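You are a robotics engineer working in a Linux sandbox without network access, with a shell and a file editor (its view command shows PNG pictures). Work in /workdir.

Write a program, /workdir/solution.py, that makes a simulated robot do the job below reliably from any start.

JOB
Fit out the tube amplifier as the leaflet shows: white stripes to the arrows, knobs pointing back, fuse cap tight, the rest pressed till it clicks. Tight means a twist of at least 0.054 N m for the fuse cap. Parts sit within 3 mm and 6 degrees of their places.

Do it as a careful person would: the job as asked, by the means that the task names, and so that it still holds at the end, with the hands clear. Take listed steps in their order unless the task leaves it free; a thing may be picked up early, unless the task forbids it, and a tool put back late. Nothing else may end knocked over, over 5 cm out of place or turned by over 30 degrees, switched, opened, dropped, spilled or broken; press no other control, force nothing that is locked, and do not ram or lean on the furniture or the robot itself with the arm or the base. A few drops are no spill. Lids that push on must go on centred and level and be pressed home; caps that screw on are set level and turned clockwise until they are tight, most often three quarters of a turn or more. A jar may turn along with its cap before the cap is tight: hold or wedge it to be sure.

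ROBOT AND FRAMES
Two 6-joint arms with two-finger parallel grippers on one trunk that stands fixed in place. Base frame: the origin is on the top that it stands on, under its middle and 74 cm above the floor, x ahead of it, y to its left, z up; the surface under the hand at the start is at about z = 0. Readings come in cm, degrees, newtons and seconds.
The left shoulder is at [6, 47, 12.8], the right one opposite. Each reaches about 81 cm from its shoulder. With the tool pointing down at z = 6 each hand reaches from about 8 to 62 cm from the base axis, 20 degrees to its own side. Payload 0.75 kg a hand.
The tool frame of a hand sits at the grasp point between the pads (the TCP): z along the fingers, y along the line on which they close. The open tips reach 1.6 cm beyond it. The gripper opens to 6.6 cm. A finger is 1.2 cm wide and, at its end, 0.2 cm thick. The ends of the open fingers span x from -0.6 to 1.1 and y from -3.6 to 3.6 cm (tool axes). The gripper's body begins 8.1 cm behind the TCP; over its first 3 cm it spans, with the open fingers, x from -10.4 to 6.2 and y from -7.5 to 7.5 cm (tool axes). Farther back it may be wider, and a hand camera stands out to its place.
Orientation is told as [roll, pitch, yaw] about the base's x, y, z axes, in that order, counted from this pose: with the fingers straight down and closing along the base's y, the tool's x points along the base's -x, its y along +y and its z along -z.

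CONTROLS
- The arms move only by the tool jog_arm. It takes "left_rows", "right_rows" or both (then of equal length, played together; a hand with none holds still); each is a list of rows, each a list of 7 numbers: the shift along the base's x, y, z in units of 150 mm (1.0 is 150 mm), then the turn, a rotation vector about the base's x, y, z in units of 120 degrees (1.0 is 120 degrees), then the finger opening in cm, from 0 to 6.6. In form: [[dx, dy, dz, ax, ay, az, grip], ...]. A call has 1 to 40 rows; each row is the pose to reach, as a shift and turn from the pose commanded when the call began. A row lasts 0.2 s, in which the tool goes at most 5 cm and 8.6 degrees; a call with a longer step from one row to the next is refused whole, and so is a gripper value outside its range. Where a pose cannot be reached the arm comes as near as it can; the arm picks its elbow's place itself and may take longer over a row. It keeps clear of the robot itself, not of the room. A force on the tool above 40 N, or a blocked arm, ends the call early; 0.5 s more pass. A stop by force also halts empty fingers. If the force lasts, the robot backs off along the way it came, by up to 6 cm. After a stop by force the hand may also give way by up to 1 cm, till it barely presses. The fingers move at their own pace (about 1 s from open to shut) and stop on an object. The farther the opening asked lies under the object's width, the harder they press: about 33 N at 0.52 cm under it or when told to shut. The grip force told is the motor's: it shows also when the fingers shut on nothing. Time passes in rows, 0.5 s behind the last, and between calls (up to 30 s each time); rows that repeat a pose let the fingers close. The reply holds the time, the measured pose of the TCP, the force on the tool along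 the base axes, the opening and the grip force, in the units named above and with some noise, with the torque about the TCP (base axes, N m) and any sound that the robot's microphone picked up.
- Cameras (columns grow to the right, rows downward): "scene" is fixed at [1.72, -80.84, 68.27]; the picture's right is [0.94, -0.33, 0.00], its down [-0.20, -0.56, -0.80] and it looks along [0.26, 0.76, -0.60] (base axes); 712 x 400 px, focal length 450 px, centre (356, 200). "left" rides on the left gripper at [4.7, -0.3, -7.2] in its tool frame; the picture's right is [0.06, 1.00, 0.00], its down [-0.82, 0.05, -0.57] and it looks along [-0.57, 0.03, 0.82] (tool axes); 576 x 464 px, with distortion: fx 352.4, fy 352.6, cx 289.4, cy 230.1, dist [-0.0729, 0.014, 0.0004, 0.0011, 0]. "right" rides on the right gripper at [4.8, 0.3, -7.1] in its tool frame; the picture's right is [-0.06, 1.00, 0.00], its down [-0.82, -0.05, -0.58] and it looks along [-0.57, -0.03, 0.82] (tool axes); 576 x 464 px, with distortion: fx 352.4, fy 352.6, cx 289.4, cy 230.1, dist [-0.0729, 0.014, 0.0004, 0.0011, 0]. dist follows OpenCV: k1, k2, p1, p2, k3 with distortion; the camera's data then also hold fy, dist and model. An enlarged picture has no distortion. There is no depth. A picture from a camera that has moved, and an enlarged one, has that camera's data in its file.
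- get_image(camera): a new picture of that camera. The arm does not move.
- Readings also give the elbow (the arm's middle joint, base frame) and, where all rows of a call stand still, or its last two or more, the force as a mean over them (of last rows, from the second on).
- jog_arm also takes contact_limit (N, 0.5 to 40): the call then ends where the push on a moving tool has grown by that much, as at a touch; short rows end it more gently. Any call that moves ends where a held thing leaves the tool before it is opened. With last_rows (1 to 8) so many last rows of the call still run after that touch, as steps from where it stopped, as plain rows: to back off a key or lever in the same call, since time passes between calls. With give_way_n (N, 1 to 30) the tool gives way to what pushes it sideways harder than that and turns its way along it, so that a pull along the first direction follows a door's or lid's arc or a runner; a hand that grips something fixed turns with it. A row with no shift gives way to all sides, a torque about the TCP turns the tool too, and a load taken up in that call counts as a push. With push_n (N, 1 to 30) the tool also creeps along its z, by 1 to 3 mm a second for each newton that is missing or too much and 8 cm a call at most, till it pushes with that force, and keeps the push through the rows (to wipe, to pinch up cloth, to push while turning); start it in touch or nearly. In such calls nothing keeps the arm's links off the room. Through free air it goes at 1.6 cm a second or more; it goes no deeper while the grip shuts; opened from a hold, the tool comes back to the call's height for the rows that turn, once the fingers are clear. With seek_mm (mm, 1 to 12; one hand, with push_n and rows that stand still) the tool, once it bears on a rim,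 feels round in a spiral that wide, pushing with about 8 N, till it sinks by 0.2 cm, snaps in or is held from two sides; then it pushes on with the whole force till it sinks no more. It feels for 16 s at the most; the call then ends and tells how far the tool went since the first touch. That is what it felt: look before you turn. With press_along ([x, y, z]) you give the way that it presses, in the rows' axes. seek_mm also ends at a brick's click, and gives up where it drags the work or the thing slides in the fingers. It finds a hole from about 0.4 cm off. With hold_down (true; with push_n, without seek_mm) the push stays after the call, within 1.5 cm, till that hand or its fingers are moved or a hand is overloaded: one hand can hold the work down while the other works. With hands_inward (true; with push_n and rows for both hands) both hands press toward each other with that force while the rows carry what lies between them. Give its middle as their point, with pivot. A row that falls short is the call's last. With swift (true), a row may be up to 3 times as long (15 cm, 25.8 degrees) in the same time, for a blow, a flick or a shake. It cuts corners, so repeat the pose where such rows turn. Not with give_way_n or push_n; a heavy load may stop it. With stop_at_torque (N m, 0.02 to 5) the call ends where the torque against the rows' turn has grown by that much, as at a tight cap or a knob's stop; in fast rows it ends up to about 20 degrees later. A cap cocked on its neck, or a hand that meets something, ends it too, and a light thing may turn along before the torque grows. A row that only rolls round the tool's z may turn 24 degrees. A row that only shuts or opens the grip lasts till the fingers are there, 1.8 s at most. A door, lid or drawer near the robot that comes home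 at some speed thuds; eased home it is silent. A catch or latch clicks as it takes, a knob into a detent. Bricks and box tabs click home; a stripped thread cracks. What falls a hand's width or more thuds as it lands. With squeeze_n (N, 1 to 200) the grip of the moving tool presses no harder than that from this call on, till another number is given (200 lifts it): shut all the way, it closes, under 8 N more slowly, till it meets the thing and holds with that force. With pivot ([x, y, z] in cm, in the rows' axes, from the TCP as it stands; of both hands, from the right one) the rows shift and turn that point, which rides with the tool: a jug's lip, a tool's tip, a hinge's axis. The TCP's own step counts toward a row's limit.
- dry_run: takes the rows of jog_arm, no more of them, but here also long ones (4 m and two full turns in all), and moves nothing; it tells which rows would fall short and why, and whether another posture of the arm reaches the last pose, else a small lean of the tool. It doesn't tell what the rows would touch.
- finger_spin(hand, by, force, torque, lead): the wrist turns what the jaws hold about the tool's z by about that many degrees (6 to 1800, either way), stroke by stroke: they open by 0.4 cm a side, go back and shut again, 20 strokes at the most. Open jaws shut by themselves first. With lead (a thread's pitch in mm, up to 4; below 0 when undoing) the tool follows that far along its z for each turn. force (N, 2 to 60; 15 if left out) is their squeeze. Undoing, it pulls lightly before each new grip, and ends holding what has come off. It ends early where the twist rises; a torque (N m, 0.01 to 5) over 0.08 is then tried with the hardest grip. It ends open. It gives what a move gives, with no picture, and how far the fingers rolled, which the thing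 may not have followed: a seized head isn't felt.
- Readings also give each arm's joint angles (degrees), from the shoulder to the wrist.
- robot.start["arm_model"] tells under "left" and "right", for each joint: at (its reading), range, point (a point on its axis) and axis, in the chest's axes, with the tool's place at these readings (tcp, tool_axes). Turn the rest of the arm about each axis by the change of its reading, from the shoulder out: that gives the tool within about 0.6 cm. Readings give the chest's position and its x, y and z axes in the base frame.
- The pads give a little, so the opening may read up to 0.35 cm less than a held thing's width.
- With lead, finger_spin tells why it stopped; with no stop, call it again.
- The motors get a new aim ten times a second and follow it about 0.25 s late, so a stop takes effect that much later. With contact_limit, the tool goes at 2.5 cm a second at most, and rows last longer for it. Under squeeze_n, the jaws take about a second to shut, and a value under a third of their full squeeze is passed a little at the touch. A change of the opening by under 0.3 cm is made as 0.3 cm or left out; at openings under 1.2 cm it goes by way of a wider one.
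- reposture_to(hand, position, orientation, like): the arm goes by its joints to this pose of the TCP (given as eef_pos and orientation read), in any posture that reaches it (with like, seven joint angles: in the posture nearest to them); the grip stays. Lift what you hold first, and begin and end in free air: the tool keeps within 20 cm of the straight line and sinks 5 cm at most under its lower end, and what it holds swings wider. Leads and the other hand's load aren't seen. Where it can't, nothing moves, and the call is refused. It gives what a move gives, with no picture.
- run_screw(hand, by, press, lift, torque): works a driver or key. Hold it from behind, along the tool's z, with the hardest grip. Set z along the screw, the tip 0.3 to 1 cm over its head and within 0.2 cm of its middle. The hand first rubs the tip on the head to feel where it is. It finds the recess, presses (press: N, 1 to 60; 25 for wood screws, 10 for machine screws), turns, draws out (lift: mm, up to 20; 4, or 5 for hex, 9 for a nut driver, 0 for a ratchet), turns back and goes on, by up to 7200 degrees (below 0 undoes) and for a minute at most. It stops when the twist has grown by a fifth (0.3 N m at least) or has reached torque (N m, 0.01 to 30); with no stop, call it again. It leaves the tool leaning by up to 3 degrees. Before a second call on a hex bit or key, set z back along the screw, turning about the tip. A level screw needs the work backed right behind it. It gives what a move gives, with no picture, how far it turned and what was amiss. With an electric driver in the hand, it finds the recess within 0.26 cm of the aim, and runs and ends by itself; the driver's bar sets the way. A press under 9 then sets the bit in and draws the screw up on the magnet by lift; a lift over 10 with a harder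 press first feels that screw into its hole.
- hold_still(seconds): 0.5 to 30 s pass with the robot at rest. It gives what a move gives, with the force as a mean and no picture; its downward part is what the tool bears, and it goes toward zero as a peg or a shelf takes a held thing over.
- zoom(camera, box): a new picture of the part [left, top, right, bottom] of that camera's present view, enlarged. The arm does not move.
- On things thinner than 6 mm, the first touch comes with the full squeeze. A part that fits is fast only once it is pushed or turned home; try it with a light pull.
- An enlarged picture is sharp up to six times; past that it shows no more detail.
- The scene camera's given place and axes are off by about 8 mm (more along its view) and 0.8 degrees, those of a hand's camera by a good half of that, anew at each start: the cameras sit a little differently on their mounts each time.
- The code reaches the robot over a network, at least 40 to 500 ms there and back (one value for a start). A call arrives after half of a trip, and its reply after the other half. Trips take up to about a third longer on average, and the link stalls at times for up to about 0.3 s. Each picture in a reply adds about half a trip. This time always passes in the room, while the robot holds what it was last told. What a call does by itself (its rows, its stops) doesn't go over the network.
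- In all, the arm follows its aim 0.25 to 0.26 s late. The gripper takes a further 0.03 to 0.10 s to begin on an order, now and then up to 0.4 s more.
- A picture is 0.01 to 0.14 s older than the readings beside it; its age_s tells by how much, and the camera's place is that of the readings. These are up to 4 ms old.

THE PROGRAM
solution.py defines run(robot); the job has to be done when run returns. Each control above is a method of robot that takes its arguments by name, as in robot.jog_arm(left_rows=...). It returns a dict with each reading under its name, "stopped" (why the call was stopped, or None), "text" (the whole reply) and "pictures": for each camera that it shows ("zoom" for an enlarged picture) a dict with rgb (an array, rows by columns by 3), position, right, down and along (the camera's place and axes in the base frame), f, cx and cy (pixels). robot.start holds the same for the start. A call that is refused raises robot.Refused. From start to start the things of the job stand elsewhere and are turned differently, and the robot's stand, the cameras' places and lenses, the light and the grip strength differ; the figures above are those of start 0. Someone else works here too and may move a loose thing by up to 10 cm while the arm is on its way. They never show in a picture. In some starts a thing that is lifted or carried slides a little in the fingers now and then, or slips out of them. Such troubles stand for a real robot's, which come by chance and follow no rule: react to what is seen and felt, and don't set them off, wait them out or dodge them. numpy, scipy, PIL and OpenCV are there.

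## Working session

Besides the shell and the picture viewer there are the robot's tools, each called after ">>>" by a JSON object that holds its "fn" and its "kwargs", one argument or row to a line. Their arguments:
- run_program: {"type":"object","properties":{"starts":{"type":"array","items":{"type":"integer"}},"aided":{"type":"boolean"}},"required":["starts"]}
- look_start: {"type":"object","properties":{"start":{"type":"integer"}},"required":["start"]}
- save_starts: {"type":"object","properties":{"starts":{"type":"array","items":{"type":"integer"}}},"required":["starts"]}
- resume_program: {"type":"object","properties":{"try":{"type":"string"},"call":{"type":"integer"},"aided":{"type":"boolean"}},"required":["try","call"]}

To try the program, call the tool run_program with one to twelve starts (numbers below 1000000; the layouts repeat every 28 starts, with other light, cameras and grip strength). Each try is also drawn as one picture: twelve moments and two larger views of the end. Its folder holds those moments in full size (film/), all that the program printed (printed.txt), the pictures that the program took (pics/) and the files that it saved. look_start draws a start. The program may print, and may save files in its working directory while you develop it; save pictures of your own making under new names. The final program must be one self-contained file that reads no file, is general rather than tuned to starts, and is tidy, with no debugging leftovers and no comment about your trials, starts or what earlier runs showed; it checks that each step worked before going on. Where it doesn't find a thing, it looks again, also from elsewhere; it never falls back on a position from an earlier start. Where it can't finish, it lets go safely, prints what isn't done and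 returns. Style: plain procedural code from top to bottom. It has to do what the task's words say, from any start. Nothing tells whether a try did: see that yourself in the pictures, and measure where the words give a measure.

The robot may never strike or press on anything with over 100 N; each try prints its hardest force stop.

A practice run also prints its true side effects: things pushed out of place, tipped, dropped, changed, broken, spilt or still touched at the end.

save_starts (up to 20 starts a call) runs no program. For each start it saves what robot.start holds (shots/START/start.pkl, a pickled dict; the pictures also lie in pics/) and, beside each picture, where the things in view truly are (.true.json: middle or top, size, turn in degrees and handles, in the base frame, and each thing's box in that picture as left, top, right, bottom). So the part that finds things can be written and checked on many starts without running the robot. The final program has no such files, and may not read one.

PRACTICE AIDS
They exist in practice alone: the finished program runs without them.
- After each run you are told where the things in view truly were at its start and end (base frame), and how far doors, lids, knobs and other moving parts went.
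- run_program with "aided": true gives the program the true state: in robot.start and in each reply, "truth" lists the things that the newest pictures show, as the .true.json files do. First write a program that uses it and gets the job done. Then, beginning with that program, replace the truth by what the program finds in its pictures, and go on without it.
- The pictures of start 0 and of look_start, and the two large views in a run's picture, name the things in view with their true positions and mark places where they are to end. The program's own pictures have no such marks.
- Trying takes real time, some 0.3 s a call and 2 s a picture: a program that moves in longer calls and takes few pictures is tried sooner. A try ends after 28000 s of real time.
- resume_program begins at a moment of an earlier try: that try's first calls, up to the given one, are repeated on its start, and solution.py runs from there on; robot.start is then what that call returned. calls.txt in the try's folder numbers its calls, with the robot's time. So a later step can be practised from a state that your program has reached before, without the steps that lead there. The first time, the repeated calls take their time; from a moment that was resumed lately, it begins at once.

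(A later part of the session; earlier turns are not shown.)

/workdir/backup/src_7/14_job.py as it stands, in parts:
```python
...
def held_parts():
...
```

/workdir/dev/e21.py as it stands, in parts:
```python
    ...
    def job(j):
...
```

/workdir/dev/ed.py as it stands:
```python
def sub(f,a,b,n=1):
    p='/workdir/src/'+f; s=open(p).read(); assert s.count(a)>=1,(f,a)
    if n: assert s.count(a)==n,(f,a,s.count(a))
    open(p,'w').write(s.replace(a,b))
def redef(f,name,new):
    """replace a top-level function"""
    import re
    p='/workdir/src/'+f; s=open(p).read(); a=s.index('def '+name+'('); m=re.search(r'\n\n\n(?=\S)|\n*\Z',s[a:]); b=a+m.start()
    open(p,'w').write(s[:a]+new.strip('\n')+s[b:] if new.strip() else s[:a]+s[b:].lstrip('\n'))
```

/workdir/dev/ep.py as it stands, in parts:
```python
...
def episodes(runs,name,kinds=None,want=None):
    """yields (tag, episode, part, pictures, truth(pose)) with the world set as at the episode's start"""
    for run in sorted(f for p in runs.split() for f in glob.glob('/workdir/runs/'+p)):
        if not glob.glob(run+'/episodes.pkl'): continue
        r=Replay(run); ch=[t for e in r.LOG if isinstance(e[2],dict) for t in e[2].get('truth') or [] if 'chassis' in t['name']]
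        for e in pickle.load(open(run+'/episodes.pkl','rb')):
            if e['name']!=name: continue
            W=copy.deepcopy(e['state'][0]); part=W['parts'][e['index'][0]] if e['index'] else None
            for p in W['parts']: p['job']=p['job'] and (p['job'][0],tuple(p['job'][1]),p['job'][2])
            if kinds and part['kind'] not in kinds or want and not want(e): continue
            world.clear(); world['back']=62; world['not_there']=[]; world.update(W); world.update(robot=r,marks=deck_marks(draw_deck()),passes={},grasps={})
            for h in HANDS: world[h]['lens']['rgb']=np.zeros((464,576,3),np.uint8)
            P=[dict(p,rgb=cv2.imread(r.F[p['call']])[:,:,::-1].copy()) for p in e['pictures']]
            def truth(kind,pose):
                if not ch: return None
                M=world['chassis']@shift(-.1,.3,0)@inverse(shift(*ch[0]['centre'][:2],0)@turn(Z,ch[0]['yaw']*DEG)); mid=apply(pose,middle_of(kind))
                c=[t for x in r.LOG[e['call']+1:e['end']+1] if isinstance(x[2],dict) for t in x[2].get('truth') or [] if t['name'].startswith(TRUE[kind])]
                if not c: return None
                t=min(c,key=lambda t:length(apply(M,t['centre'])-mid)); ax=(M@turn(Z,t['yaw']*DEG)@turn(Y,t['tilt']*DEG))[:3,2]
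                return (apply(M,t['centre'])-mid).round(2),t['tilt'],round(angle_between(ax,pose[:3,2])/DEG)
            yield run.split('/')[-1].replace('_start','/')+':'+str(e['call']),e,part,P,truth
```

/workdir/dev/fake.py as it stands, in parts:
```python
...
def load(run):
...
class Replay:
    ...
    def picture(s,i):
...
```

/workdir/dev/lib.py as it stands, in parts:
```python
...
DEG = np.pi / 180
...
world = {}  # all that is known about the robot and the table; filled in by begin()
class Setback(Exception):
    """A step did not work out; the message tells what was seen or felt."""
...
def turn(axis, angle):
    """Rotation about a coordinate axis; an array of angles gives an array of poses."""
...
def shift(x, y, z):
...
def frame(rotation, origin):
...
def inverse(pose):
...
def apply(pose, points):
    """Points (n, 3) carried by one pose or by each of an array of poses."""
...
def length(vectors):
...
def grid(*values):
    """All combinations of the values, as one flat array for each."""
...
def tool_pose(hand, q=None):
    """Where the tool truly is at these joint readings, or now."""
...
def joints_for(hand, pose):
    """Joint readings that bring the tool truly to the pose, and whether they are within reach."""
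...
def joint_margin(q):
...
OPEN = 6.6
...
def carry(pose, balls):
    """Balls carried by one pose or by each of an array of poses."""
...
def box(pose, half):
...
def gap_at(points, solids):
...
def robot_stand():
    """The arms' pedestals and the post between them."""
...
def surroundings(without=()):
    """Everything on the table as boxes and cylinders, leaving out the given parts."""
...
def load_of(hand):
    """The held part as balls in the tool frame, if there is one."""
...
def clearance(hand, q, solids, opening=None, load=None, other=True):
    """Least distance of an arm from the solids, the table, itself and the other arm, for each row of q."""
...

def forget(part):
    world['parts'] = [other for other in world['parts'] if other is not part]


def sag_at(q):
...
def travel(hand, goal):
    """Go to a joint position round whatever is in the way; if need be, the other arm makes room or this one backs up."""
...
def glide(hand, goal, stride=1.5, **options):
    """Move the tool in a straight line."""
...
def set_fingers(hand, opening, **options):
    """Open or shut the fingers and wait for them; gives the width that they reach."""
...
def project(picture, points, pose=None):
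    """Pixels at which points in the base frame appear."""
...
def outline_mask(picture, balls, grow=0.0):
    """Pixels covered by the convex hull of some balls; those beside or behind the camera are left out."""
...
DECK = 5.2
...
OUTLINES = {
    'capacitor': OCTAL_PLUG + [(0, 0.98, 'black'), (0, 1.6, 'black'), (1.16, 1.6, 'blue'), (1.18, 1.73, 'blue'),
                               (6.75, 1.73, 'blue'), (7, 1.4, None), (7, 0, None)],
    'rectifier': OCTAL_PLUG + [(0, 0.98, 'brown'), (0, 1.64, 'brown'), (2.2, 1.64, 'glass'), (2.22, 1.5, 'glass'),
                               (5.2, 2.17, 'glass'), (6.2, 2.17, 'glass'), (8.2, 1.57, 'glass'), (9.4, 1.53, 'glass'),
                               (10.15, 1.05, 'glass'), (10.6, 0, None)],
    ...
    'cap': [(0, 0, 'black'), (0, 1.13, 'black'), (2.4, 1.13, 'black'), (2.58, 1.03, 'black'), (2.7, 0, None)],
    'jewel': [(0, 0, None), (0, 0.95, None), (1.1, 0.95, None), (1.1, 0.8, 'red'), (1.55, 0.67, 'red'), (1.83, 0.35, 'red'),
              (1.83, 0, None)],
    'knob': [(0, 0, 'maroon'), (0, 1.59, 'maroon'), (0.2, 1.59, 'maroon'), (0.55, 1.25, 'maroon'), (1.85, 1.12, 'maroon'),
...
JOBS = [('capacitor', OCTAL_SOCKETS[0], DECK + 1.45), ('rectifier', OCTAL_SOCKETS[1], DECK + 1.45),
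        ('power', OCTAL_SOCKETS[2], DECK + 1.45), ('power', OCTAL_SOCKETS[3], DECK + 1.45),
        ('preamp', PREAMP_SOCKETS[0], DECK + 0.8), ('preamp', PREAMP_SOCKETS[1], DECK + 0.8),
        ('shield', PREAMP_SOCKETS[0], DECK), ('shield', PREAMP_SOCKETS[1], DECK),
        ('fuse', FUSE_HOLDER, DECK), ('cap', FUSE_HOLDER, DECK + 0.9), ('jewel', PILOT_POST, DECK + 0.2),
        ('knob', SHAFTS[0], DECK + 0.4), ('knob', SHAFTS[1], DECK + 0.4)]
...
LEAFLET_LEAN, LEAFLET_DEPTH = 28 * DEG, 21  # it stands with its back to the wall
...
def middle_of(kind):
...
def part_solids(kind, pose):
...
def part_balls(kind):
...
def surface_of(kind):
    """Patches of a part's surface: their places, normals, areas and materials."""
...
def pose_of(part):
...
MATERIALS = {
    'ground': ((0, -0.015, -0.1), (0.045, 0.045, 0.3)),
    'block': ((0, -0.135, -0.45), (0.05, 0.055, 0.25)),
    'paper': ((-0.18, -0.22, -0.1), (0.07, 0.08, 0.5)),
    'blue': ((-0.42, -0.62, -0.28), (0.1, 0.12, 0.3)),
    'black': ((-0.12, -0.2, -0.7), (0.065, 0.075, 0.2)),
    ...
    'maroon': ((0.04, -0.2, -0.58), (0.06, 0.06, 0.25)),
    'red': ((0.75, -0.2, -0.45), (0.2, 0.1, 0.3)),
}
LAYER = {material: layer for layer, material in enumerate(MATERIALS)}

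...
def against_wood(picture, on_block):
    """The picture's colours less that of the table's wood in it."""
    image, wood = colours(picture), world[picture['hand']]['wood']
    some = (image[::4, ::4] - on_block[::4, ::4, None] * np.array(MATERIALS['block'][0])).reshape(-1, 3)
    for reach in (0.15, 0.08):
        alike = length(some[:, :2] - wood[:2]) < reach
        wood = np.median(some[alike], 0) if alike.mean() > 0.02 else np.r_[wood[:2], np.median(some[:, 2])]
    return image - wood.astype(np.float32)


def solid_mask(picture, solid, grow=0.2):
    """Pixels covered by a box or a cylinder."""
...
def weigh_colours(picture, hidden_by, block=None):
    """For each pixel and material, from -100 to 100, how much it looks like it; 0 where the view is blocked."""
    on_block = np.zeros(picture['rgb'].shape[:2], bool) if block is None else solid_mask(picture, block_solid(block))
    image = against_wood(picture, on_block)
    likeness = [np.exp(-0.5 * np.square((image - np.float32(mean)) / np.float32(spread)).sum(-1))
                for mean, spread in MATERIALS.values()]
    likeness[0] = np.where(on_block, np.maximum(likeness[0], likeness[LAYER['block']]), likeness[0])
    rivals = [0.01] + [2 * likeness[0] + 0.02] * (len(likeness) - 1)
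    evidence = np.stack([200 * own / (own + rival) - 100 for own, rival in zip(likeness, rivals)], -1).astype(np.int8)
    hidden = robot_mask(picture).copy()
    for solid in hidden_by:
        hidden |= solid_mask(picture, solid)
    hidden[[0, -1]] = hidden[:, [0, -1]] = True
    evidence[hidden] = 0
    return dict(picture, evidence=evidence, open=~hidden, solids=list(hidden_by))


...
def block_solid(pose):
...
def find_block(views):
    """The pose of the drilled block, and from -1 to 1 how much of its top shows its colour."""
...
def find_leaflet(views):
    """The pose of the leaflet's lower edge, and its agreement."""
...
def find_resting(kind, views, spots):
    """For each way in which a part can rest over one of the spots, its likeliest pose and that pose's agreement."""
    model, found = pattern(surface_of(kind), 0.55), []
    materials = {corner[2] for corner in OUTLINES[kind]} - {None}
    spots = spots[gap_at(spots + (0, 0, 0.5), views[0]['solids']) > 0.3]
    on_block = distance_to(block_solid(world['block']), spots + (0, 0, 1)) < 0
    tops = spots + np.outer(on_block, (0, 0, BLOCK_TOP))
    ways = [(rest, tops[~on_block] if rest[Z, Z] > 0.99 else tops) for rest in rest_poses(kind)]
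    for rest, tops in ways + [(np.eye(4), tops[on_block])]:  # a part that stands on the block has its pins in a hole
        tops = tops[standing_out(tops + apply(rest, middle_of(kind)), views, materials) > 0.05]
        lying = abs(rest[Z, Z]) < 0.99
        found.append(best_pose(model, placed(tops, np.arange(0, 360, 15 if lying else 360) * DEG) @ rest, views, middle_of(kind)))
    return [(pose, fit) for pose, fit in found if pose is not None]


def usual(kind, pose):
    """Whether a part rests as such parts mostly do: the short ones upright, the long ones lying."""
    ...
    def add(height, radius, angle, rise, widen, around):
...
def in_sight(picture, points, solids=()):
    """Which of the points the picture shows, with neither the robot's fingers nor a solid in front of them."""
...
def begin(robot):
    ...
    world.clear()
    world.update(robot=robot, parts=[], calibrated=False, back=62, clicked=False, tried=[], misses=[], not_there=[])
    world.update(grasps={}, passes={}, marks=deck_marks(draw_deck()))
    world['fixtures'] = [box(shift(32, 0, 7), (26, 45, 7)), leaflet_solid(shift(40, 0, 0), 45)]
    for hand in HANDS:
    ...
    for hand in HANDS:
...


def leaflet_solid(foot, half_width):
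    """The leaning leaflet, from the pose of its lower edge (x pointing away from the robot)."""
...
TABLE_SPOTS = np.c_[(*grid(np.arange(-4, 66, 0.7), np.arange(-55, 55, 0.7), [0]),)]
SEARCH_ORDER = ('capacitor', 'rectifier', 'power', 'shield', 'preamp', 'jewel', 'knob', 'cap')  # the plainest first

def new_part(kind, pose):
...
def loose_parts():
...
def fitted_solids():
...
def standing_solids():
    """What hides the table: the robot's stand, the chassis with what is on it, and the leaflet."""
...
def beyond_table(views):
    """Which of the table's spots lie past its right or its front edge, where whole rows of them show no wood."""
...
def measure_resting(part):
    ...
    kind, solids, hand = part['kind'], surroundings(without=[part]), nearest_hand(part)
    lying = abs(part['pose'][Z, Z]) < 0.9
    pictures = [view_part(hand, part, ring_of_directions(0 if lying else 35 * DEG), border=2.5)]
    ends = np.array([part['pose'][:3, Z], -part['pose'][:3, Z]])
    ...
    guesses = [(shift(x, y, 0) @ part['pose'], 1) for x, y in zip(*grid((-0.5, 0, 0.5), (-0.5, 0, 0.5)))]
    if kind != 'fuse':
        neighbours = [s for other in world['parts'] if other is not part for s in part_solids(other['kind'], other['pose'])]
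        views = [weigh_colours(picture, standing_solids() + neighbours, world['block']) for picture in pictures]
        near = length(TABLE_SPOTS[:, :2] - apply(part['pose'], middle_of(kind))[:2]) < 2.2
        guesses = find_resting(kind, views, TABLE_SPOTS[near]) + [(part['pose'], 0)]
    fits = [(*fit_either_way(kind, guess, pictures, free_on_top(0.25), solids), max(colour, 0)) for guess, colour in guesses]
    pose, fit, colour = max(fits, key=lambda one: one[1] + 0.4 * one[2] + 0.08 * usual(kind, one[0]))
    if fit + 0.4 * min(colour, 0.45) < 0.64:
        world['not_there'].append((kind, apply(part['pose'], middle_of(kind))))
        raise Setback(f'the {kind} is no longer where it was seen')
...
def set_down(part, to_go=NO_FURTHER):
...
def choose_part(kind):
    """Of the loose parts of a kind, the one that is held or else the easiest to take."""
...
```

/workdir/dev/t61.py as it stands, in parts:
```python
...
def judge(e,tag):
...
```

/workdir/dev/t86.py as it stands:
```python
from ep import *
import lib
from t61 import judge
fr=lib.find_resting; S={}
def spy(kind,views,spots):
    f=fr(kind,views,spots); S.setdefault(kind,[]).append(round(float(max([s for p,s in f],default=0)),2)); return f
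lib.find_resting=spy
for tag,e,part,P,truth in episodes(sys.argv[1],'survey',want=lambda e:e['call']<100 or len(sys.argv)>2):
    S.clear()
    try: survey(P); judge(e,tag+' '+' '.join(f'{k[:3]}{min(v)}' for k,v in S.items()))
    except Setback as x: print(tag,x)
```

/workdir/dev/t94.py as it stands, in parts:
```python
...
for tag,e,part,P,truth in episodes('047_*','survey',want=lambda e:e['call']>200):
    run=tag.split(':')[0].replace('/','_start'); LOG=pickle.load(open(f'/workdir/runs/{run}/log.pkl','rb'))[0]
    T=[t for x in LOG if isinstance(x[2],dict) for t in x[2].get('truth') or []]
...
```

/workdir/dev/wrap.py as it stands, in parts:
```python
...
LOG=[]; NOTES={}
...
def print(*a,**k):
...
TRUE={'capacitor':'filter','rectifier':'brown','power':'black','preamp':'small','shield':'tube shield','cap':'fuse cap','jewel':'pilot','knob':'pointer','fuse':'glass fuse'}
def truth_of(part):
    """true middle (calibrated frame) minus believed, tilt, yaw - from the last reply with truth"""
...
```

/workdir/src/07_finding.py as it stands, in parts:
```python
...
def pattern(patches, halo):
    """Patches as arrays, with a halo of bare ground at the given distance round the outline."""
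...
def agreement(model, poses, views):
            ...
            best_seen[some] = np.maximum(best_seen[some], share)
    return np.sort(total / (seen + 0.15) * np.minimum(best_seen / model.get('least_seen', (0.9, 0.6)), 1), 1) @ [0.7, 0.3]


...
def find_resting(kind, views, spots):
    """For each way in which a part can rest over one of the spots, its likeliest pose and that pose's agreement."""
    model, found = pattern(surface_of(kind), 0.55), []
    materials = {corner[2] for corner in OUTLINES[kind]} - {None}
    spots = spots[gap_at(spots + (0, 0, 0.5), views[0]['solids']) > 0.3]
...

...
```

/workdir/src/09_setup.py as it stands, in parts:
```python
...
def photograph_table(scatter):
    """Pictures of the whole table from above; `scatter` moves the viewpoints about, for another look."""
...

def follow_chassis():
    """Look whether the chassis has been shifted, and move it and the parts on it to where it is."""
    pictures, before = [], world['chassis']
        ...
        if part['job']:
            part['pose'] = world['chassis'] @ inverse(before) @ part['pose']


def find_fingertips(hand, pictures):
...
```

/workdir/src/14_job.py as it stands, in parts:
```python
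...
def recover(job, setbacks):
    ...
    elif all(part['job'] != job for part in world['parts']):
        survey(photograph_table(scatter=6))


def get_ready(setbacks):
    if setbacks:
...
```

View /workdir/view/a.png

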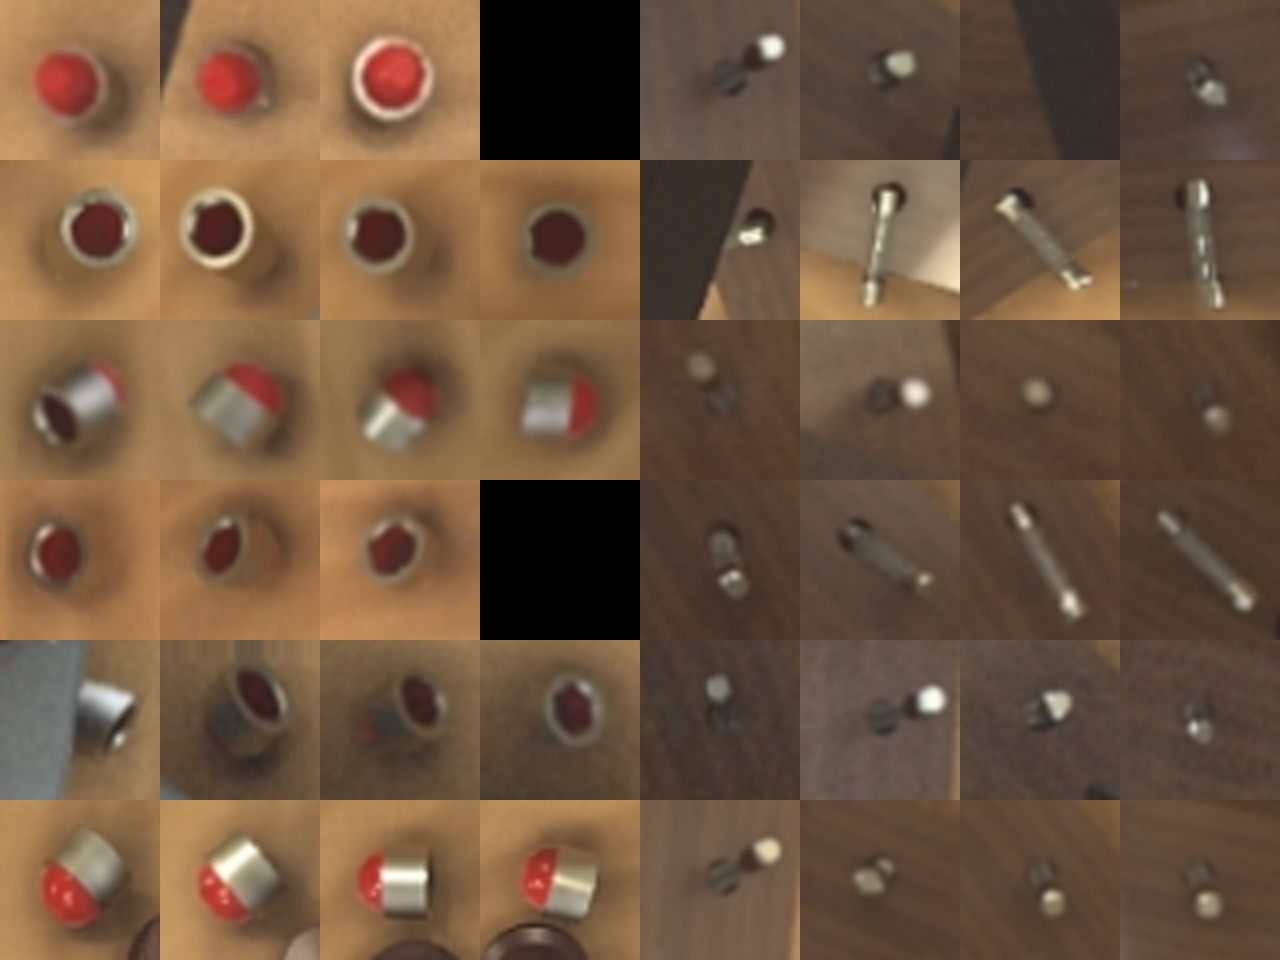

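```bash
cd /workdir/dev; grep -n "def chassis_solids" -A12 ../src/05_chassis.py; cat t61.py; cat t58.py; grep -n "weigh_colours\|against_wood" ../src/*
```

```text
211:def chassis_solids(chassis):
212-    solids = [box(chassis @ shift(0, 0, DECK / 2), (16, 10, DECK / 2)),
213-              box(chassis @ shift(-11.1, 7, 5.3), (3.7, 2.7, 5.3)), box(chassis @ shift(-0.7, 6.9, 6), (4.8, 2.9, 6))]
214-    posts = [(spot, 1.65, SOCKET_TOP) for spot in OCTAL_SOCKETS] + [(spot, 1.25, DECK + 0.8) for spot in PREAMP_SOCKETS]
215-    posts += [(spot, 0.35, DECK + 1.55) for spot in SHAFTS] + [(FUSE_HOLDER, 0.7, DECK + 2.05), (PILOT_POST, 0.6, DECK + 1)]
216-    return solids + [cylinder(chassis @ shift(x, y, 0), radius, DECK, top) for (x, y), radius, top in posts]
217-
218-
from ep import *
import lib
KIND={'fil':'capacitor','bro':'rectifier','bla':'power','sma':'preamp','tub':'shield','fus':'cap','pil':'jewel','poi':'knob','gla':'fuse'}
def judge(e,tag):
    r=world['robot']; ch=[t for x in r.LOG if isinstance(x[2],dict) for t in x[2].get('truth') or [] if 'chassis' in t['name']][0]
    M=world['chassis']@shift(-.1,.3,0)@inverse(shift(*ch['centre'][:2],0)@turn(Z,ch['yaw']*DEG)); T={}
    for p in e['pictures']:
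        for t in r.LOG[p['call']][2].get('truth') or []:
            if t['name'][:3] in KIND: T[t['name'],tuple(np.round(t['centre']))]=t
    out=[]; fitted=[p for p in world['parts'] if p['job']]; used=set()
    for t in T.values():
        k=KIND[t['name'][:3]]; at=apply(M,t['centre']); c=[p for p in world['parts'] if p['kind']==k]
        d=[length(apply(p['pose'],middle_of(k))-at) for p in c]
        if not c or min(d)>2.5: out.append(f'MISS {k}{at.round()} t{t["tilt"]}'); continue
        p=c[np.argmin(d)]; used.add(id(p)); ax=(M@turn(Z,t['yaw']*DEG)@turn(Y,t['tilt']*DEG))[:3,2]; a=abs(np.arccos(np.clip(p['pose'][2,2],-1,1))/DEG-t['tilt'])
        if k in('shield','fuse'): a=min(a,180-a)
        if min(d)>1 or a>25: out.append(f'{k} off {min(d):.1f}/{a:.0f}')
    out+=[f'FALSE {p["kind"]}{p["pose"][:3,3].round()}' for p in world['parts'] if id(p) not in used and not p['job']]
    print(tag,len(T),'; '.join(out),flush=True)
if __name__=='__main__':
  for tag,e,part,P,truth in episodes(sys.argv[1],'survey'):
    try: survey(P); judge(e,tag)
    except Setback as x: print(tag,x)
from ep import *
import lib
for tag,e,part,P,truth in episodes(sys.argv[1],'measure_resting',sys.argv[2].split() or None):
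    Q=list(P)
    def vp(*a,**k):
        if not Q: raise Setback('more pictures wanted')
        return Q.pop(0)
    lib.view_part=vp; lib.nearest_hand=lambda p:'left'; lib.print=lambda *a:out.append(a[1]); out=[]
    try: measure_resting(part); print(tag,part['kind'],out,truth(part['kind'],part['pose']))
    except Setback as x: print(tag,x)
../src/07_finding.py:37:def against_wood(picture, on_block):
../src/07_finding.py:57:def weigh_colours(picture, hidden_by, block=None):
../src/07_finding.py:60:    image = against_wood(picture, on_block)
../src/10_looking.py:41:    views = [weigh_colours(picture, robot_stand() + chassis_solids(world['chassis']) + fitted_solids()) for picture in pictures]
../src/10_looking.py:49:    views = [weigh_colours(picture, standing_solids(), block) for picture in pictures]
../src/10_looking.py:135:        views = [weigh_colours(picture, standing_solids() + neighbours, world['block']) for picture in pictures]
```

```bash
cd /workdir/dev; OMP_NUM_THREADS=1 timeout 280 python3 t86.py "046_start16[0-6]" > /tmp/before.txt; cat /tmp/before.txt; cat > p1.py <<'E'
from ed import *
sub('05_chassis.py',"def chassis_solids(chassis):\n    solids = [box(chassis @ shift(0, 0, DECK / 2), (16, 10, DECK / 2)),",'''def over_deck(points):
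    return (np.abs(apply(inverse(world['chassis']), points)[..., :2]) < (16, 10)).all(-1)


def chassis_solids(chassis):
    """The chassis' body, its two transformers, and the sockets and posts on its deck."""
    solids = [box(chassis @ shift(0, 0, DECK / 2), (16, 10, DECK / 2)),''')
sub('06_parts.py',"""    'jewel': [(0, 0, None), (0, 0.95, None), (1.1, 0.95, None), (1.1, 0.8, 'red'), (1.55, 0.67, 'red'), (1.83, 0.35, 'red'),
              (1.83, 0, None)],""","""    'jewel': [(0, 0, 'wine'), (0, 0.72, None), (0, 0.95, None), (1.1, 0.95, None), (1.1, 0.8, 'red'), (1.55, 0.67, 'red'),
              (1.83, 0.35, 'red'), (1.83, 0, None)],""")
sub('07_finding.py',"    'paper':","    'deck': ((-0.265, -0.335, -0.1), (0.035, 0.045, 0.25)),\n    'paper':")
sub('07_finding.py',"(0.2, 0.1, 0.3)),\n","(0.2, 0.1, 0.3)),\n    'wine': ((0.5, -0.25, -0.8), (0.2, 0.1, 0.25)),\n")
sub('07_finding.py',"def against_wood(picture, on_block):\n    \"\"\"The picture's colours less that of the table's wood in it.\"\"\"","def against_wood(picture, on_top, material):\n    \"\"\"The picture's colours less that of the table's wood, as told by the wood in it and by a top of another material.\"\"\"")
sub('07_finding.py',"on_block[::4, ::4, None] * np.array(MATERIALS['block'][0])","on_top[::4, ::4, None] * np.array(MATERIALS[material][0])")
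sub('07_finding.py','''def weigh_colours(picture, hidden_by, block=None):
    """For each pixel and material, from -100 to 100, how much it looks like it; 0 where the view is blocked."""
    on_block = np.zeros(picture['rgb'].shape[:2], bool) if block is None else solid_mask(picture, block_solid(block))
    image = against_wood(picture, on_block)
''','''def weigh_colours(picture, hidden_by, top=None, material='block'):
    """For each pixel and material, from -100 to 100, how much it looks like it; 0 where the view is blocked.

    On the solid `top`, its material counts as bare ground, as the table's wood does.
    """
    on_top = np.zeros(picture['rgb'].shape[:2], bool) if top is None else solid_mask(picture, top)
    image = against_wood(picture, on_top, material)
''')
sub('07_finding.py',"np.where(on_block, np.maximum(likeness[0], likeness[LAYER['block']]), likeness[0])","np.where(on_top, np.maximum(likeness[0], likeness[LAYER[material]]), likeness[0])")
sub('07_finding.py',"    spots = spots[gap_at(spots + (0, 0, 0.5), views[0]['solids']) > 0.3]","    spots = spots + np.outer(over_deck(spots), (0, 0, DECK))\n    spots = spots[gap_at(spots + (0, 0, 0.5), views[0]['solids']) > 0.3]")
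sub('03_motion.py',"def forget(part):\n","def forget(part):\n    \"\"\"Note that a part has got away and may lie anywhere.\"\"\"\n    world['lost'].add(part['kind'])\n")
sub('09_setup.py',"misses=[], not_there=[])\n    world.update(grasps={},","misses=[], not_there=[])\n    world.update(lost=set(), grasps={},")
sub('10_looking.py',"'knob', 'cap')  # the plainest first","'knob', 'cap', 'fuse')  # the plainest first")
redef('10_looking.py','survey','''def weigh_views(pictures, on_deck, neighbours=()):
    """The pictures, weighed for a search of the deck or else of the table and the block."""
    body, *fittings = chassis_solids(world['chassis'])
    hidden_by = robot_stand() + fittings + fitted_solids() if on_deck else standing_solids()
    top = (body, 'deck') if on_deck else (block_solid(world['block']), 'block')
    return [weigh_colours(picture, [*hidden_by, *neighbours], *top) for picture in pictures]


def likely_poses(kind, views, spots):
    """Poses of a part over the spots and how likely they are; less so where a close look has failed to find it."""
    doubts = np.zeros(len(spots)) + sum(length((spots - place)[:, :2]) < 3 for place in world['not_there'][kind])
    return [(pose, fit * 0.7 ** count) for count in np.unique(doubts)
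            for pose, fit in find_resting(kind, views, spots[doubts == count]) if fit > 0.3]


def fuse_in_block():
    """The fuse's pose in its hole, where it is hard to see from afar: sure, unless a close look has just failed there."""
    ends = world['block'] @ shift([-7.6, 7.6], 0, 0.4)
    pose = ends[length(ends[:, :3, 3]).argmin()]
    return pose, all(length(place[:2] - pose[:2, 3]) > 1 for place in world['not_there']['fuse'][-1:])


def survey(pictures):
    """Find the leaflet, the block and all the parts that are still loose; one that is hidden keeps its last place."""
    views = [weigh_colours(picture, robot_stand() + chassis_solids(world['chassis']) + fitted_solids()) for picture in pictures]
    (leaflet, leaflet_fit), (block, block_fit) = find_leaflet(views), find_block(views)
    if leaflet_fit < 0.3 or block_fit < 0.15:
        raise Setback('the leaflet or the block is not to be seen')
    earlier = loose_parts()
    world.update(leaflet=leaflet, block=block, back=leaflet[X, 3] + LEAFLET_DEPTH, parts=[p for p in world['parts'] if p['job']])
    world['fixtures'] = [leaflet_solid(leaflet, 22), block_solid(block)]
    missing = [job[0] for job in JOBS if all(part['job'] != job for part in world['parts'])]
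    views = weigh_views(pictures, on_deck=False)
    deck_views = weigh_views(pictures, on_deck=True) if world['lost'].intersection(missing) else []
    behind, aside, _ = apply(inverse(leaflet), TABLE_SPOTS).T
    spots = TABLE_SPOTS[(behind < np.where(np.abs(aside) < 24, 0, LEAFLET_DEPTH - 6)) & ~beyond_table(views)]
    for kind in sorted(missing, key=SEARCH_ORDER.index):
        found = likely_poses(kind, views, spots[~over_deck(spots)]) + ([fuse_in_block()] if kind == 'fuse' else [])
        found += likely_poses(kind, deck_views, spots[over_deck(spots)]) if kind in world['lost'] else []
        found += [(part['pose'], 0) for part in earlier if part['kind'] == kind
                  and gap_at(apply(part['pose'], middle_of(kind)), surroundings()) > 0.5]
        if found:
            pose = max(found, key=lambda one: one[1] + 0.1 * usual(kind, one[0]))[0]
            world['parts'].append(new_part(kind, pose))
            for view in views + deck_views:
                covered = outline_mask(view, carry(pose, part_balls(kind)), 0.3)
                view['evidence'][covered], view['open'][covered] = 0, False
                view['solids'] += part_solids(kind, pose)
''')
sub('09_setup.py',"misses=[], not_there=[])\n    world.update(lost=set(), grasps={},","misses=[], lost=set())\n    world.update(not_there={kind: [] for kind in OUTLINES}, grasps={},")
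sub('10_looking.py','''    if kind != 'fuse':
        neighbours = [s for other in world['parts'] if other is not part for s in part_solids(other['kind'], other['pose'])]
        views = [weigh_colours(picture, standing_solids() + neighbours, world['block']) for picture in pictures]
        near = length(TABLE_SPOTS[:, :2] - apply(part['pose'], middle_of(kind))[:2]) < 2.2
        guesses = find_resting(kind, views, TABLE_SPOTS[near]) + [(part['pose'], 0)]
''','''    if lying or kind != 'fuse':
        neighbours = [s for other in world['parts'] if other is not part for s in part_solids(other['kind'], other['pose'])]
        near = (length(TABLE_SPOTS[:, :2] - middle[:2]) < 2.2) & (over_deck(TABLE_SPOTS) == over_deck(middle))
        guesses = find_resting(kind, weigh_views(pictures, over_deck(middle), neighbours), TABLE_SPOTS[near]) + [(part['pose'], 0)]
''')
sub('10_looking.py',"    lying = abs(part['pose'][Z, Z]) < 0.9\n","    lying, middle = abs(part['pose'][Z, Z]) < 0.9, apply(part['pose'], middle_of(kind))\n")
sub('10_looking.py',"world['not_there'].append((kind, apply(part['pose'], middle_of(kind))))","world['not_there'][kind].append(middle)")
E
python3 p1.py; ./build.sh -
sed -i "s/world\['not_there'\]=\[\]; world.update(W);/world.update(W); world.setdefault('lost',set()); world['not_there']=world['not_there'] if isinstance(world.get('not_there'),dict) else {k:[] for k in OUTLINES};/" ep.py
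cat > t95.py <<'E'
from ep import *
import lib,time
from t61 import judge
fr=lib.find_resting; S={}
def spy(kind,views,spots):
    f=fr(kind,views,spots); S.setdefault(kind+('D' if over_deck(spots).all() else ''),[]).append(round(float(max([s for p,s in f],default=0)),2)); return f
lib.find_resting=spy
for tag,e,part,P,truth in episodes(sys.argv[1],'survey',want=lambda e:e['call']>200):
    S.clear(); world['lost']=set(sys.argv[2].split() or OUTLINES); t=time.time()
    if len(sys.argv)>3: world['not_there']['fuse'].append(fuse_in_block()[0][:3,3])
    try: survey(P); judge(e,tag+' %.0fs '%(time.time()-t)+' '.join(f'{k[:3]+k[-1]*k.endswith("D")}{v}' for k,v in S.items()).replace(', ','/').replace('0.','.')+'\n    ')
    except Setback as x: print(tag,x)
E
OMP_NUM_THREADS=1 timeout 280 python3 t95.py "047_*" "" x
```

```text
046/160:78 cap0.71 rec0.75 pow0.73 shi0.65 pre0.77 jew0.9 kno0.69 cap0.68 13 
046/162:80 cap0.8 rec0.65 pow0.79 shi0.71 pre0.75 jew0.86 kno0.72 cap0.7 13 
046/163:78 cap0.77 rec0.64 pow0.68 shi0.69 pre0.66 jew0.86 kno0.74 cap0.74 13 
046/164:80 cap0.79 rec0.7 pow0.66 shi0.72 pre0.71 jew0.8 kno0.64 cap0.58 13 
046/166:78 cap0.77 rec0.74 pow0.75 shi0.59 pre0.75 jew0.9 kno0.64 cap0.62 13 
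2571 solution.py
047/0:486 30s rec[.75] recD[.29] pow[.77/.21] powD[.47/.47] shi[.7/.21] shiD[.36/.36] pre[.79/.7] preD[.44/.44] jew[.85] jewD[.0] kno[.73] knoD[.1] cap[.24] capD[.41] fus[.32/.14] fusD[.44]
     13 MISS fuse[21. 25.  2.] t0; MISS power[ 28. -12.   7.] t92; MISS cap[22. -9.  6.] t89; FALSE power[21. -8.  7.]; FALSE cap[27. -5.  5.]; FALSE fuse[26. -2.  6.]
047/1:488 28s rec[.69] recD[.24] pow[.67/.26] powD[.46/.46] shi[.7/.02] shiD[.42/.42] pre[.73/.68] preD[.27/.27] jew[.68] jewD[.0] kno[.72] knoD[.0] cap[.3] capD[.65] fus[.23/.62] fusD[.25]
     13 cap off 0.3/180
047/2:445 26s rec[.73] recD[.2] pow[.74/.73] powD[.24/.25] shi[.65/.11] shiD[.48/.48] pre[.77/.74] preD[.31/.32] jew[.36] jewD[.0] kno[.7] knoD[.0] cap[.77] capD[.32] fus[.22/.21] fusD[.38]
     13 MISS fuse[25. 18.  2.] t0; cap off 0.3/89; FALSE fuse[26. -8.  6.]
047/3:515 29s rec[.77] recD[.24] pow[.79/.78] powD[.31/.3] shi[.66/.21] shiD[.37/.36] pre[.81/.7] preD[.3/.31] jew[.56] jewD[.0] kno[.68] knoD[.0] cap[.18] capD[.83] fus[.3/.35] fusD[.33]
     13 MISS fuse[26. 20.  3.] t46; cap off 0.3/180; FALSE fuse[ 37. -11.   6.]
047/4:612 26s rec[.69] recD[.21] pow[.76/.63] powD[.22/.22] shi[.57/.14] shiD[.56/.56] pre[.68/.62] preD[.36/.36] jew[.21] jewD[.0] kno[.67] knoD[.0] cap[.32] capD[.82] fus[.59/-.03] fusD[.3]
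     13 MISS fuse[22. 25.  2.] t0; cap off 0.4/89; MISS jewel[22.  5.  1.] t135; FALSE fuse[ 5. -1.  0.]
047/7:495 29s rec[.78] recD[.32] pow[.67/.36] powD[.4/.4] shi[.71/.16] shiD[.31/.31] pre[.81/.74] preD[.45/.45] jew[.72] jewD[.0] kno[.75] knoD[.0] cap[.39] capD[.82] fus[.13/.12] fusD[.29]
     13 MISS power[ 36. -12.   7.] t91; FALSE power[ 39. -19.   7.]
```

```bash
cd /workdir/dev; cat > t96.py <<'E'
from ep import *
rows=[]
for tag,e,part,P,truth in episodes('047_start0 047_start7 047_start1','survey',want=lambda e:e['call']>200):
    at=apply(world['chassis'],(4,2,DECK)); V=weigh_views(P,True)
    V=sorted(V,key=lambda v:-v['open'][tuple(np.clip(project(v,at+np.c_[(*grid(np.arange(-5,6),np.arange(-5,6),[0]),)]),0,(575,463)).astype(int).T[::-1])].mean())[:1]
    for v in V:
        u=tuple(map(float,project(v,at))); crop=lambda im:cv2.resize(cv2.getRectSubPix(im,(220,200),u),None,fx=1.5,fy=1.5)
        rows.append(np.hstack([crop(v['rgb'])]+[crop(np.repeat((v['evidence'][...,LAYER[m],None].astype(int)+128).astype(np.uint8),3,2)) for m in('ground','glass','silver')]))
cv2.imwrite('/workdir/view/a.png',np.vstack(rows)[:,:,::-1])
E
rm -f ../view/a.png; OMP_NUM_THREADS=1 python3 t96.py
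```

```text
(no output)
```

View /workdir/view/a.png

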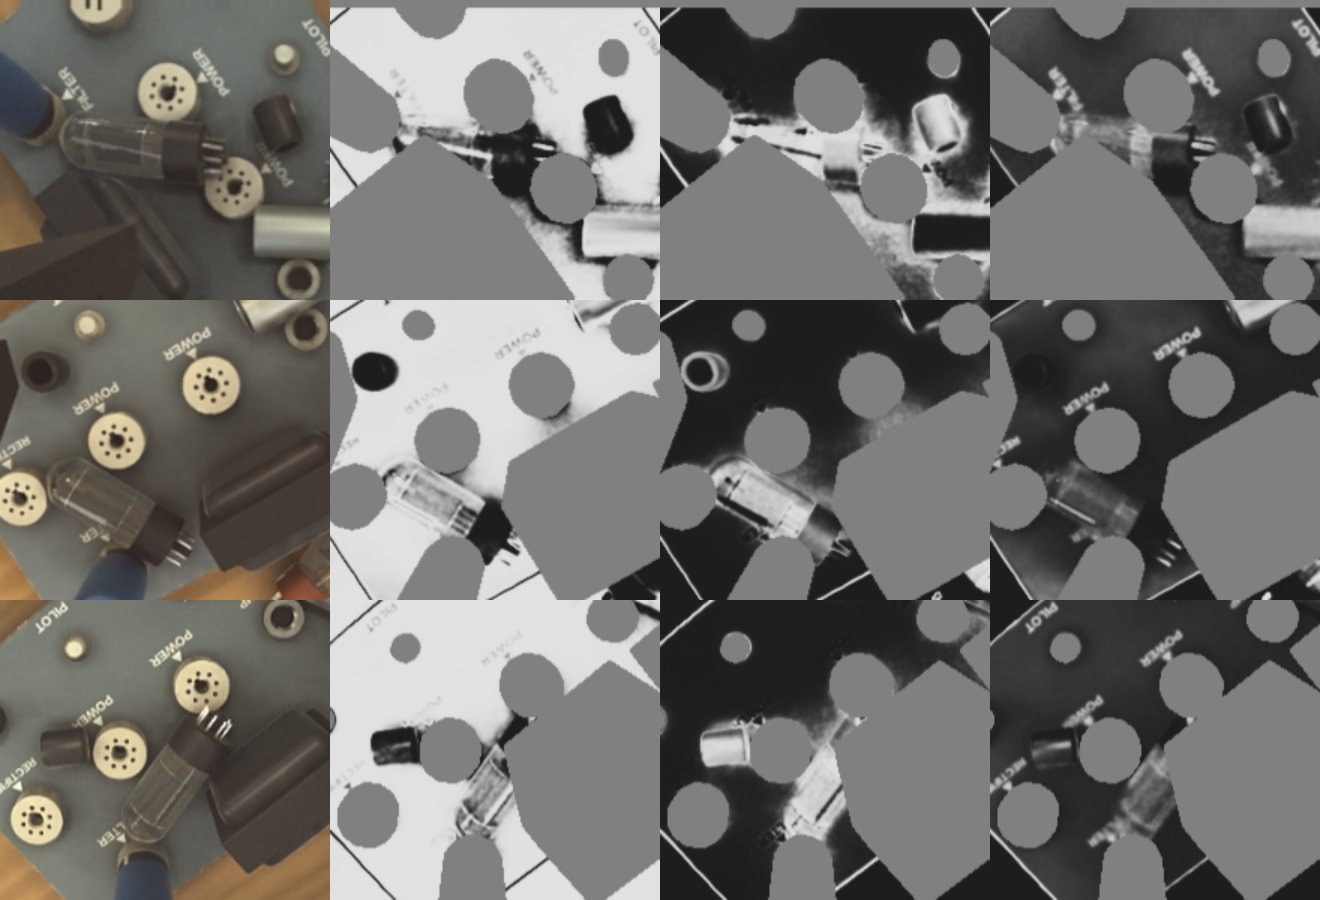

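```bash
cd /workdir/dev; cat > p1.py <<'E'
from ed import *
sub('07_finding.py',"    model, found = pattern(surface_of(kind), 0.55), []\n","    model, found = dict(pattern(surface_of(kind), 0.55), least_seen=(0.7, 0.35) if over_deck(spots).any() else (0.9, 0.6)), []\n")
sub('07_finding.py',"model.get('least_seen', (0.9, 0.6))","model['least_seen']")
sub('09_setup.py','''"""Look whether the chassis has been shifted, and move it and the parts on it to where it is."""''','''"""Look whether the chassis has been shifted, and move it and the parts on it to where it is; gives the pictures."""''')
sub('09_setup.py',"""            part['pose'] = world['chassis'] @ inverse(before) @ part['pose']
""","""            part['pose'] = world['chassis'] @ inverse(before) @ part['pose']
    return pictures
""")
sub('14_job.py',"    follow_chassis()\n    if held_parts():","    pictures = follow_chassis()\n    if held_parts():")
sub('14_job.py',"survey(photograph_table(scatter=6))\n\n\ndef get","survey(pictures + photograph_table(scatter=6))\n\n\ndef get")
E
python3 p1.py; ./build.sh -; (OMP_NUM_THREADS=1 timeout 400 python3 t86.py "046_start16[0-6]" > /tmp/after.txt &) ; OMP_NUM_THREADS=1 timeout 400 python3 t95.py "047_*" "power shield cap jewel"; cat /tmp/after.txt
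```

```text
2572 solution.py
047/0:486 27s rec[.75] pow[.77/.21] powD[.48/.47] shi[.7/.21] shiD[.36/.35] pre[.79/.7] jew[.86] jewD[.0] kno[.73] cap[.23] capD[.51] fus[.33]
     13 MISS power[ 28. -12.   7.] t92; MISS cap[22. -9.  6.] t89; FALSE power[21. -8.  7.]; FALSE cap[27. -5.  5.]
047/1:488 25s rec[.69] pow[.66/.25] powD[.47/.46] shi[.7/.02] shiD[.42/.42] pre[.73/.68] jew[.68] jewD[.0] kno[.72] cap[.29] capD[.66] fus[.61]
     13 fuse off 1.0/90; cap off 0.3/180
047/2:445 24s rec[.73] pow[.74/.73] powD[.31/.31] shi[.65/.11] shiD[.48/.48] pre[.74/.77] jew[.22] jewD[.0] kno[.69] cap[.77] capD[.46] fus[.23]
     13 cap off 0.3/89; MISS jewel[ 34. -30.   1.] t98
047/3:515 27s rec[.77] pow[.79/.77] powD[.34/.33] shi[.66/.2] shiD[.36/.37] pre[.81/.7] jew[.54] jewD[.0] kno[.68] cap[.21] capD[.83] fus[.34]
     13 fuse off 1.1/46; cap off 0.3/180
047/4:612 24s rec[.68] pow[.76/.63] powD[.23/.23] shi[.58/.14] shiD[.57/.57] pre[.67/.61] jew[.18] jewD[.0] kno[.67] cap[.32] capD[.82] fus[.61]
     13 power off 1.0/0; cap off 0.3/89; MISS jewel[22.  5.  1.] t135
047/7:495 26s rec[.78] pow[.67/.36] powD[.53/.53] shi[.7/.15] shiD[.34/.34] pre[.81/.74] jew[.72] jewD[.0] kno[.75] cap[.39] capD[.82] fus[.13]
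     13 
046/160:78 cap0.71 rec0.75 pow0.73 shi0.65 pre0.77 jew0.88 kno0.69 cap0.68 fus0.39 13 
046/162:80 cap0.8 rec0.65 pow0.79 shi0.71 pre0.75 jew0.87 kno0.72 cap0.7 fus0.26 13 
046/163:78 cap0.77 rec0.63 pow0.67 shi0.69 pre0.66 jew0.85 kno0.74 cap0.73 fus0.31 13 
046/164:80 cap0.79 rec0.7 pow0.66 shi0.72 pre0.71 jew0.76 kno0.64 cap0.59 fus0.27 13 
046/166:78 cap0.77 rec0.74 pow0.75 shi0.59 pre0.75 jew0.89 kno0.64 cap0.62 fus0.18 13 
```

```bash
cd /workdir/dev; cat > t97.py <<'E'
from ep import *
rows=[]
for tag,e,part,P,truth in episodes('047_start2 047_start4','survey',want=lambda e:e['call']>200):
    run=tag.split(':')[0].replace('/','_start'); LOG=pickle.load(open(f'/workdir/runs/{run}/log.pkl','rb'))[0]
    T=[t for x in LOG if isinstance(x[2],dict) for t in x[2].get('truth') or []]
    ch=[t for t in T if 'chassis' in t['name']][0]; M=world['chassis']@shift(-.1,.3,0)@inverse(shift(*ch['centre'][:2],0)@turn(Z,ch['yaw']*DEG))
    at=apply(M,[t for t in T if t['name'].startswith('pilot')][-1]['centre']); V=weigh_views(P,False)
    for pose,s in find_resting('jewel',V,TABLE_SPOTS[length(TABLE_SPOTS[:,:2]-at[:2])<2.2]): print(tag,round(np.arccos(pose[2,2])/DEG),round(s,2),(apply(pose,middle_of('jewel'))-at).round(2))
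    V=[v for v in V if in_sight(v,at[None]+(0,0,1),standing_solids())[0]][:4]
    for m in('rgb','ground','red','wine'):
        crop=lambda im,v:cv2.resize(cv2.getRectSubPix(im,(40,40),tuple(map(float,project(v,at)))),None,fx=3,fy=3)
        rows.append(np.hstack([crop(v['rgb'] if m=='rgb' else np.repeat((v['evidence'][...,LAYER[m],None].astype(int)+128).astype(np.uint8),3,2),v) for v in V]))
cv2.imwrite('/workdir/view/a.png',np.hstack([np.vstack(rows[:4]),np.vstack(rows[4:])])[:,:,::-1])
E
rm -f ../view/a.png; OMP_NUM_THREADS=1 python3 t97.py
```

```text
047/2:445 0 0.02 [0.37 0.12 0.02]
047/2:445 90 0.34 [0.31 0.02 0.05]
047/2:445 122 0.05 [ 0.26 -0.23  0.  ]
047/2:445 139 0.05 [ 0.2  -0.04  0.02]
047/2:445 180 -0.12 [0.92 0.49 0.02]
047/4:612 0 -0.25 [-0.23  0.18  0.02]
047/4:612 90 -0.1 [-0.13 -0.09  0.05]
047/4:612 122 0.1 [0.17 0.24 0.  ]
047/4:612 139 0.19 [-0.    0.17  0.02]
047/4:612 180 0.09 [-0.78  0.28  0.02]
```

View /workdir/view/a.png

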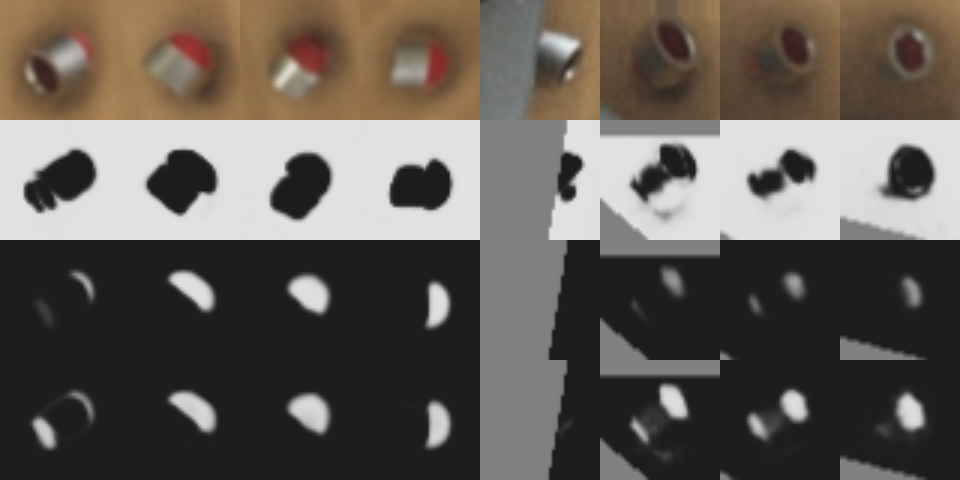

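```bash
cd /workdir/dev; cat > p1.py <<'E'
from ed import *
sub('10_looking.py',"""    return [(pose, fit * 0.7 ** count) for count in np.unique(doubts)
            for pose, fit in find_resting(kind, views, spots[doubts == count]) if fit > 0.3]""","""    least = 0.12 if kind in world['lost'] else 0.3
    return [(pose, fit * 0.7 ** count) for count in np.unique(doubts)
            for pose, fit in find_resting(kind, views, spots[doubts == count]) if fit > least]""")
E
python3 p1.py; cat > e22.py <<'E'
def experiment(robot):
    real=pick_up; done=set(); rng=np.random.default_rng(int(abs(robot.start['left_eef_pos'][0])*100))
    def dropping(part,*a):
        real(part,*a); kind,hand=part['kind'],part['holder']
        if kind in done or part is not choose_part(kind): return
        done.add(kind); deck=rng.uniform()<(0.75 if kind not in('fuse','jewel') else .3)
        if deck:
            place=apply(world['chassis'],np.c_[rng.uniform(-12,12,600),rng.uniform(-7,2,600),rng.uniform(12,19,600)])
            poses=frame(Rotation.random(600,rng).as_matrix(),place)@shift(*-middle_of(kind))
            q,ok=joints_for(hand,poses@inverse(part['in_tool'])); q=q[ok&(joint_margin(q)>5*DEG)]
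            q=q[clearance(hand,q,surroundings(),load=load_of(hand),other=False)>2]
            if len(q): travel(hand,q[0])
        elif kind=='fuse': glide(hand,shift(1.5,-1,0)@tool_pose(hand))
        print('DROP',kind,'deck'*deck,apply(pose_of(part),middle_of(kind))); forget(part); set_fingers(hand,OPEN)
        raise Setback('dropped')
    globals()['pick_up']=dropping
    global persist
    old=persist
    def patient(name,step):
        ok=old(name,step)
        if not ok and name in OUTLINES:
            print('GAVE UP',name)
            for p in held_parts(): old('down',lambda n:set_down(p))
            return True
        return ok
    persist=patient
    RUN(robot)
RUN=run
E
./build.sh dev/e22.py; sed -i "s/^def truth_of(part):/def truth_of(part):/" wrap.py
```

```text
2601 solution.py
```

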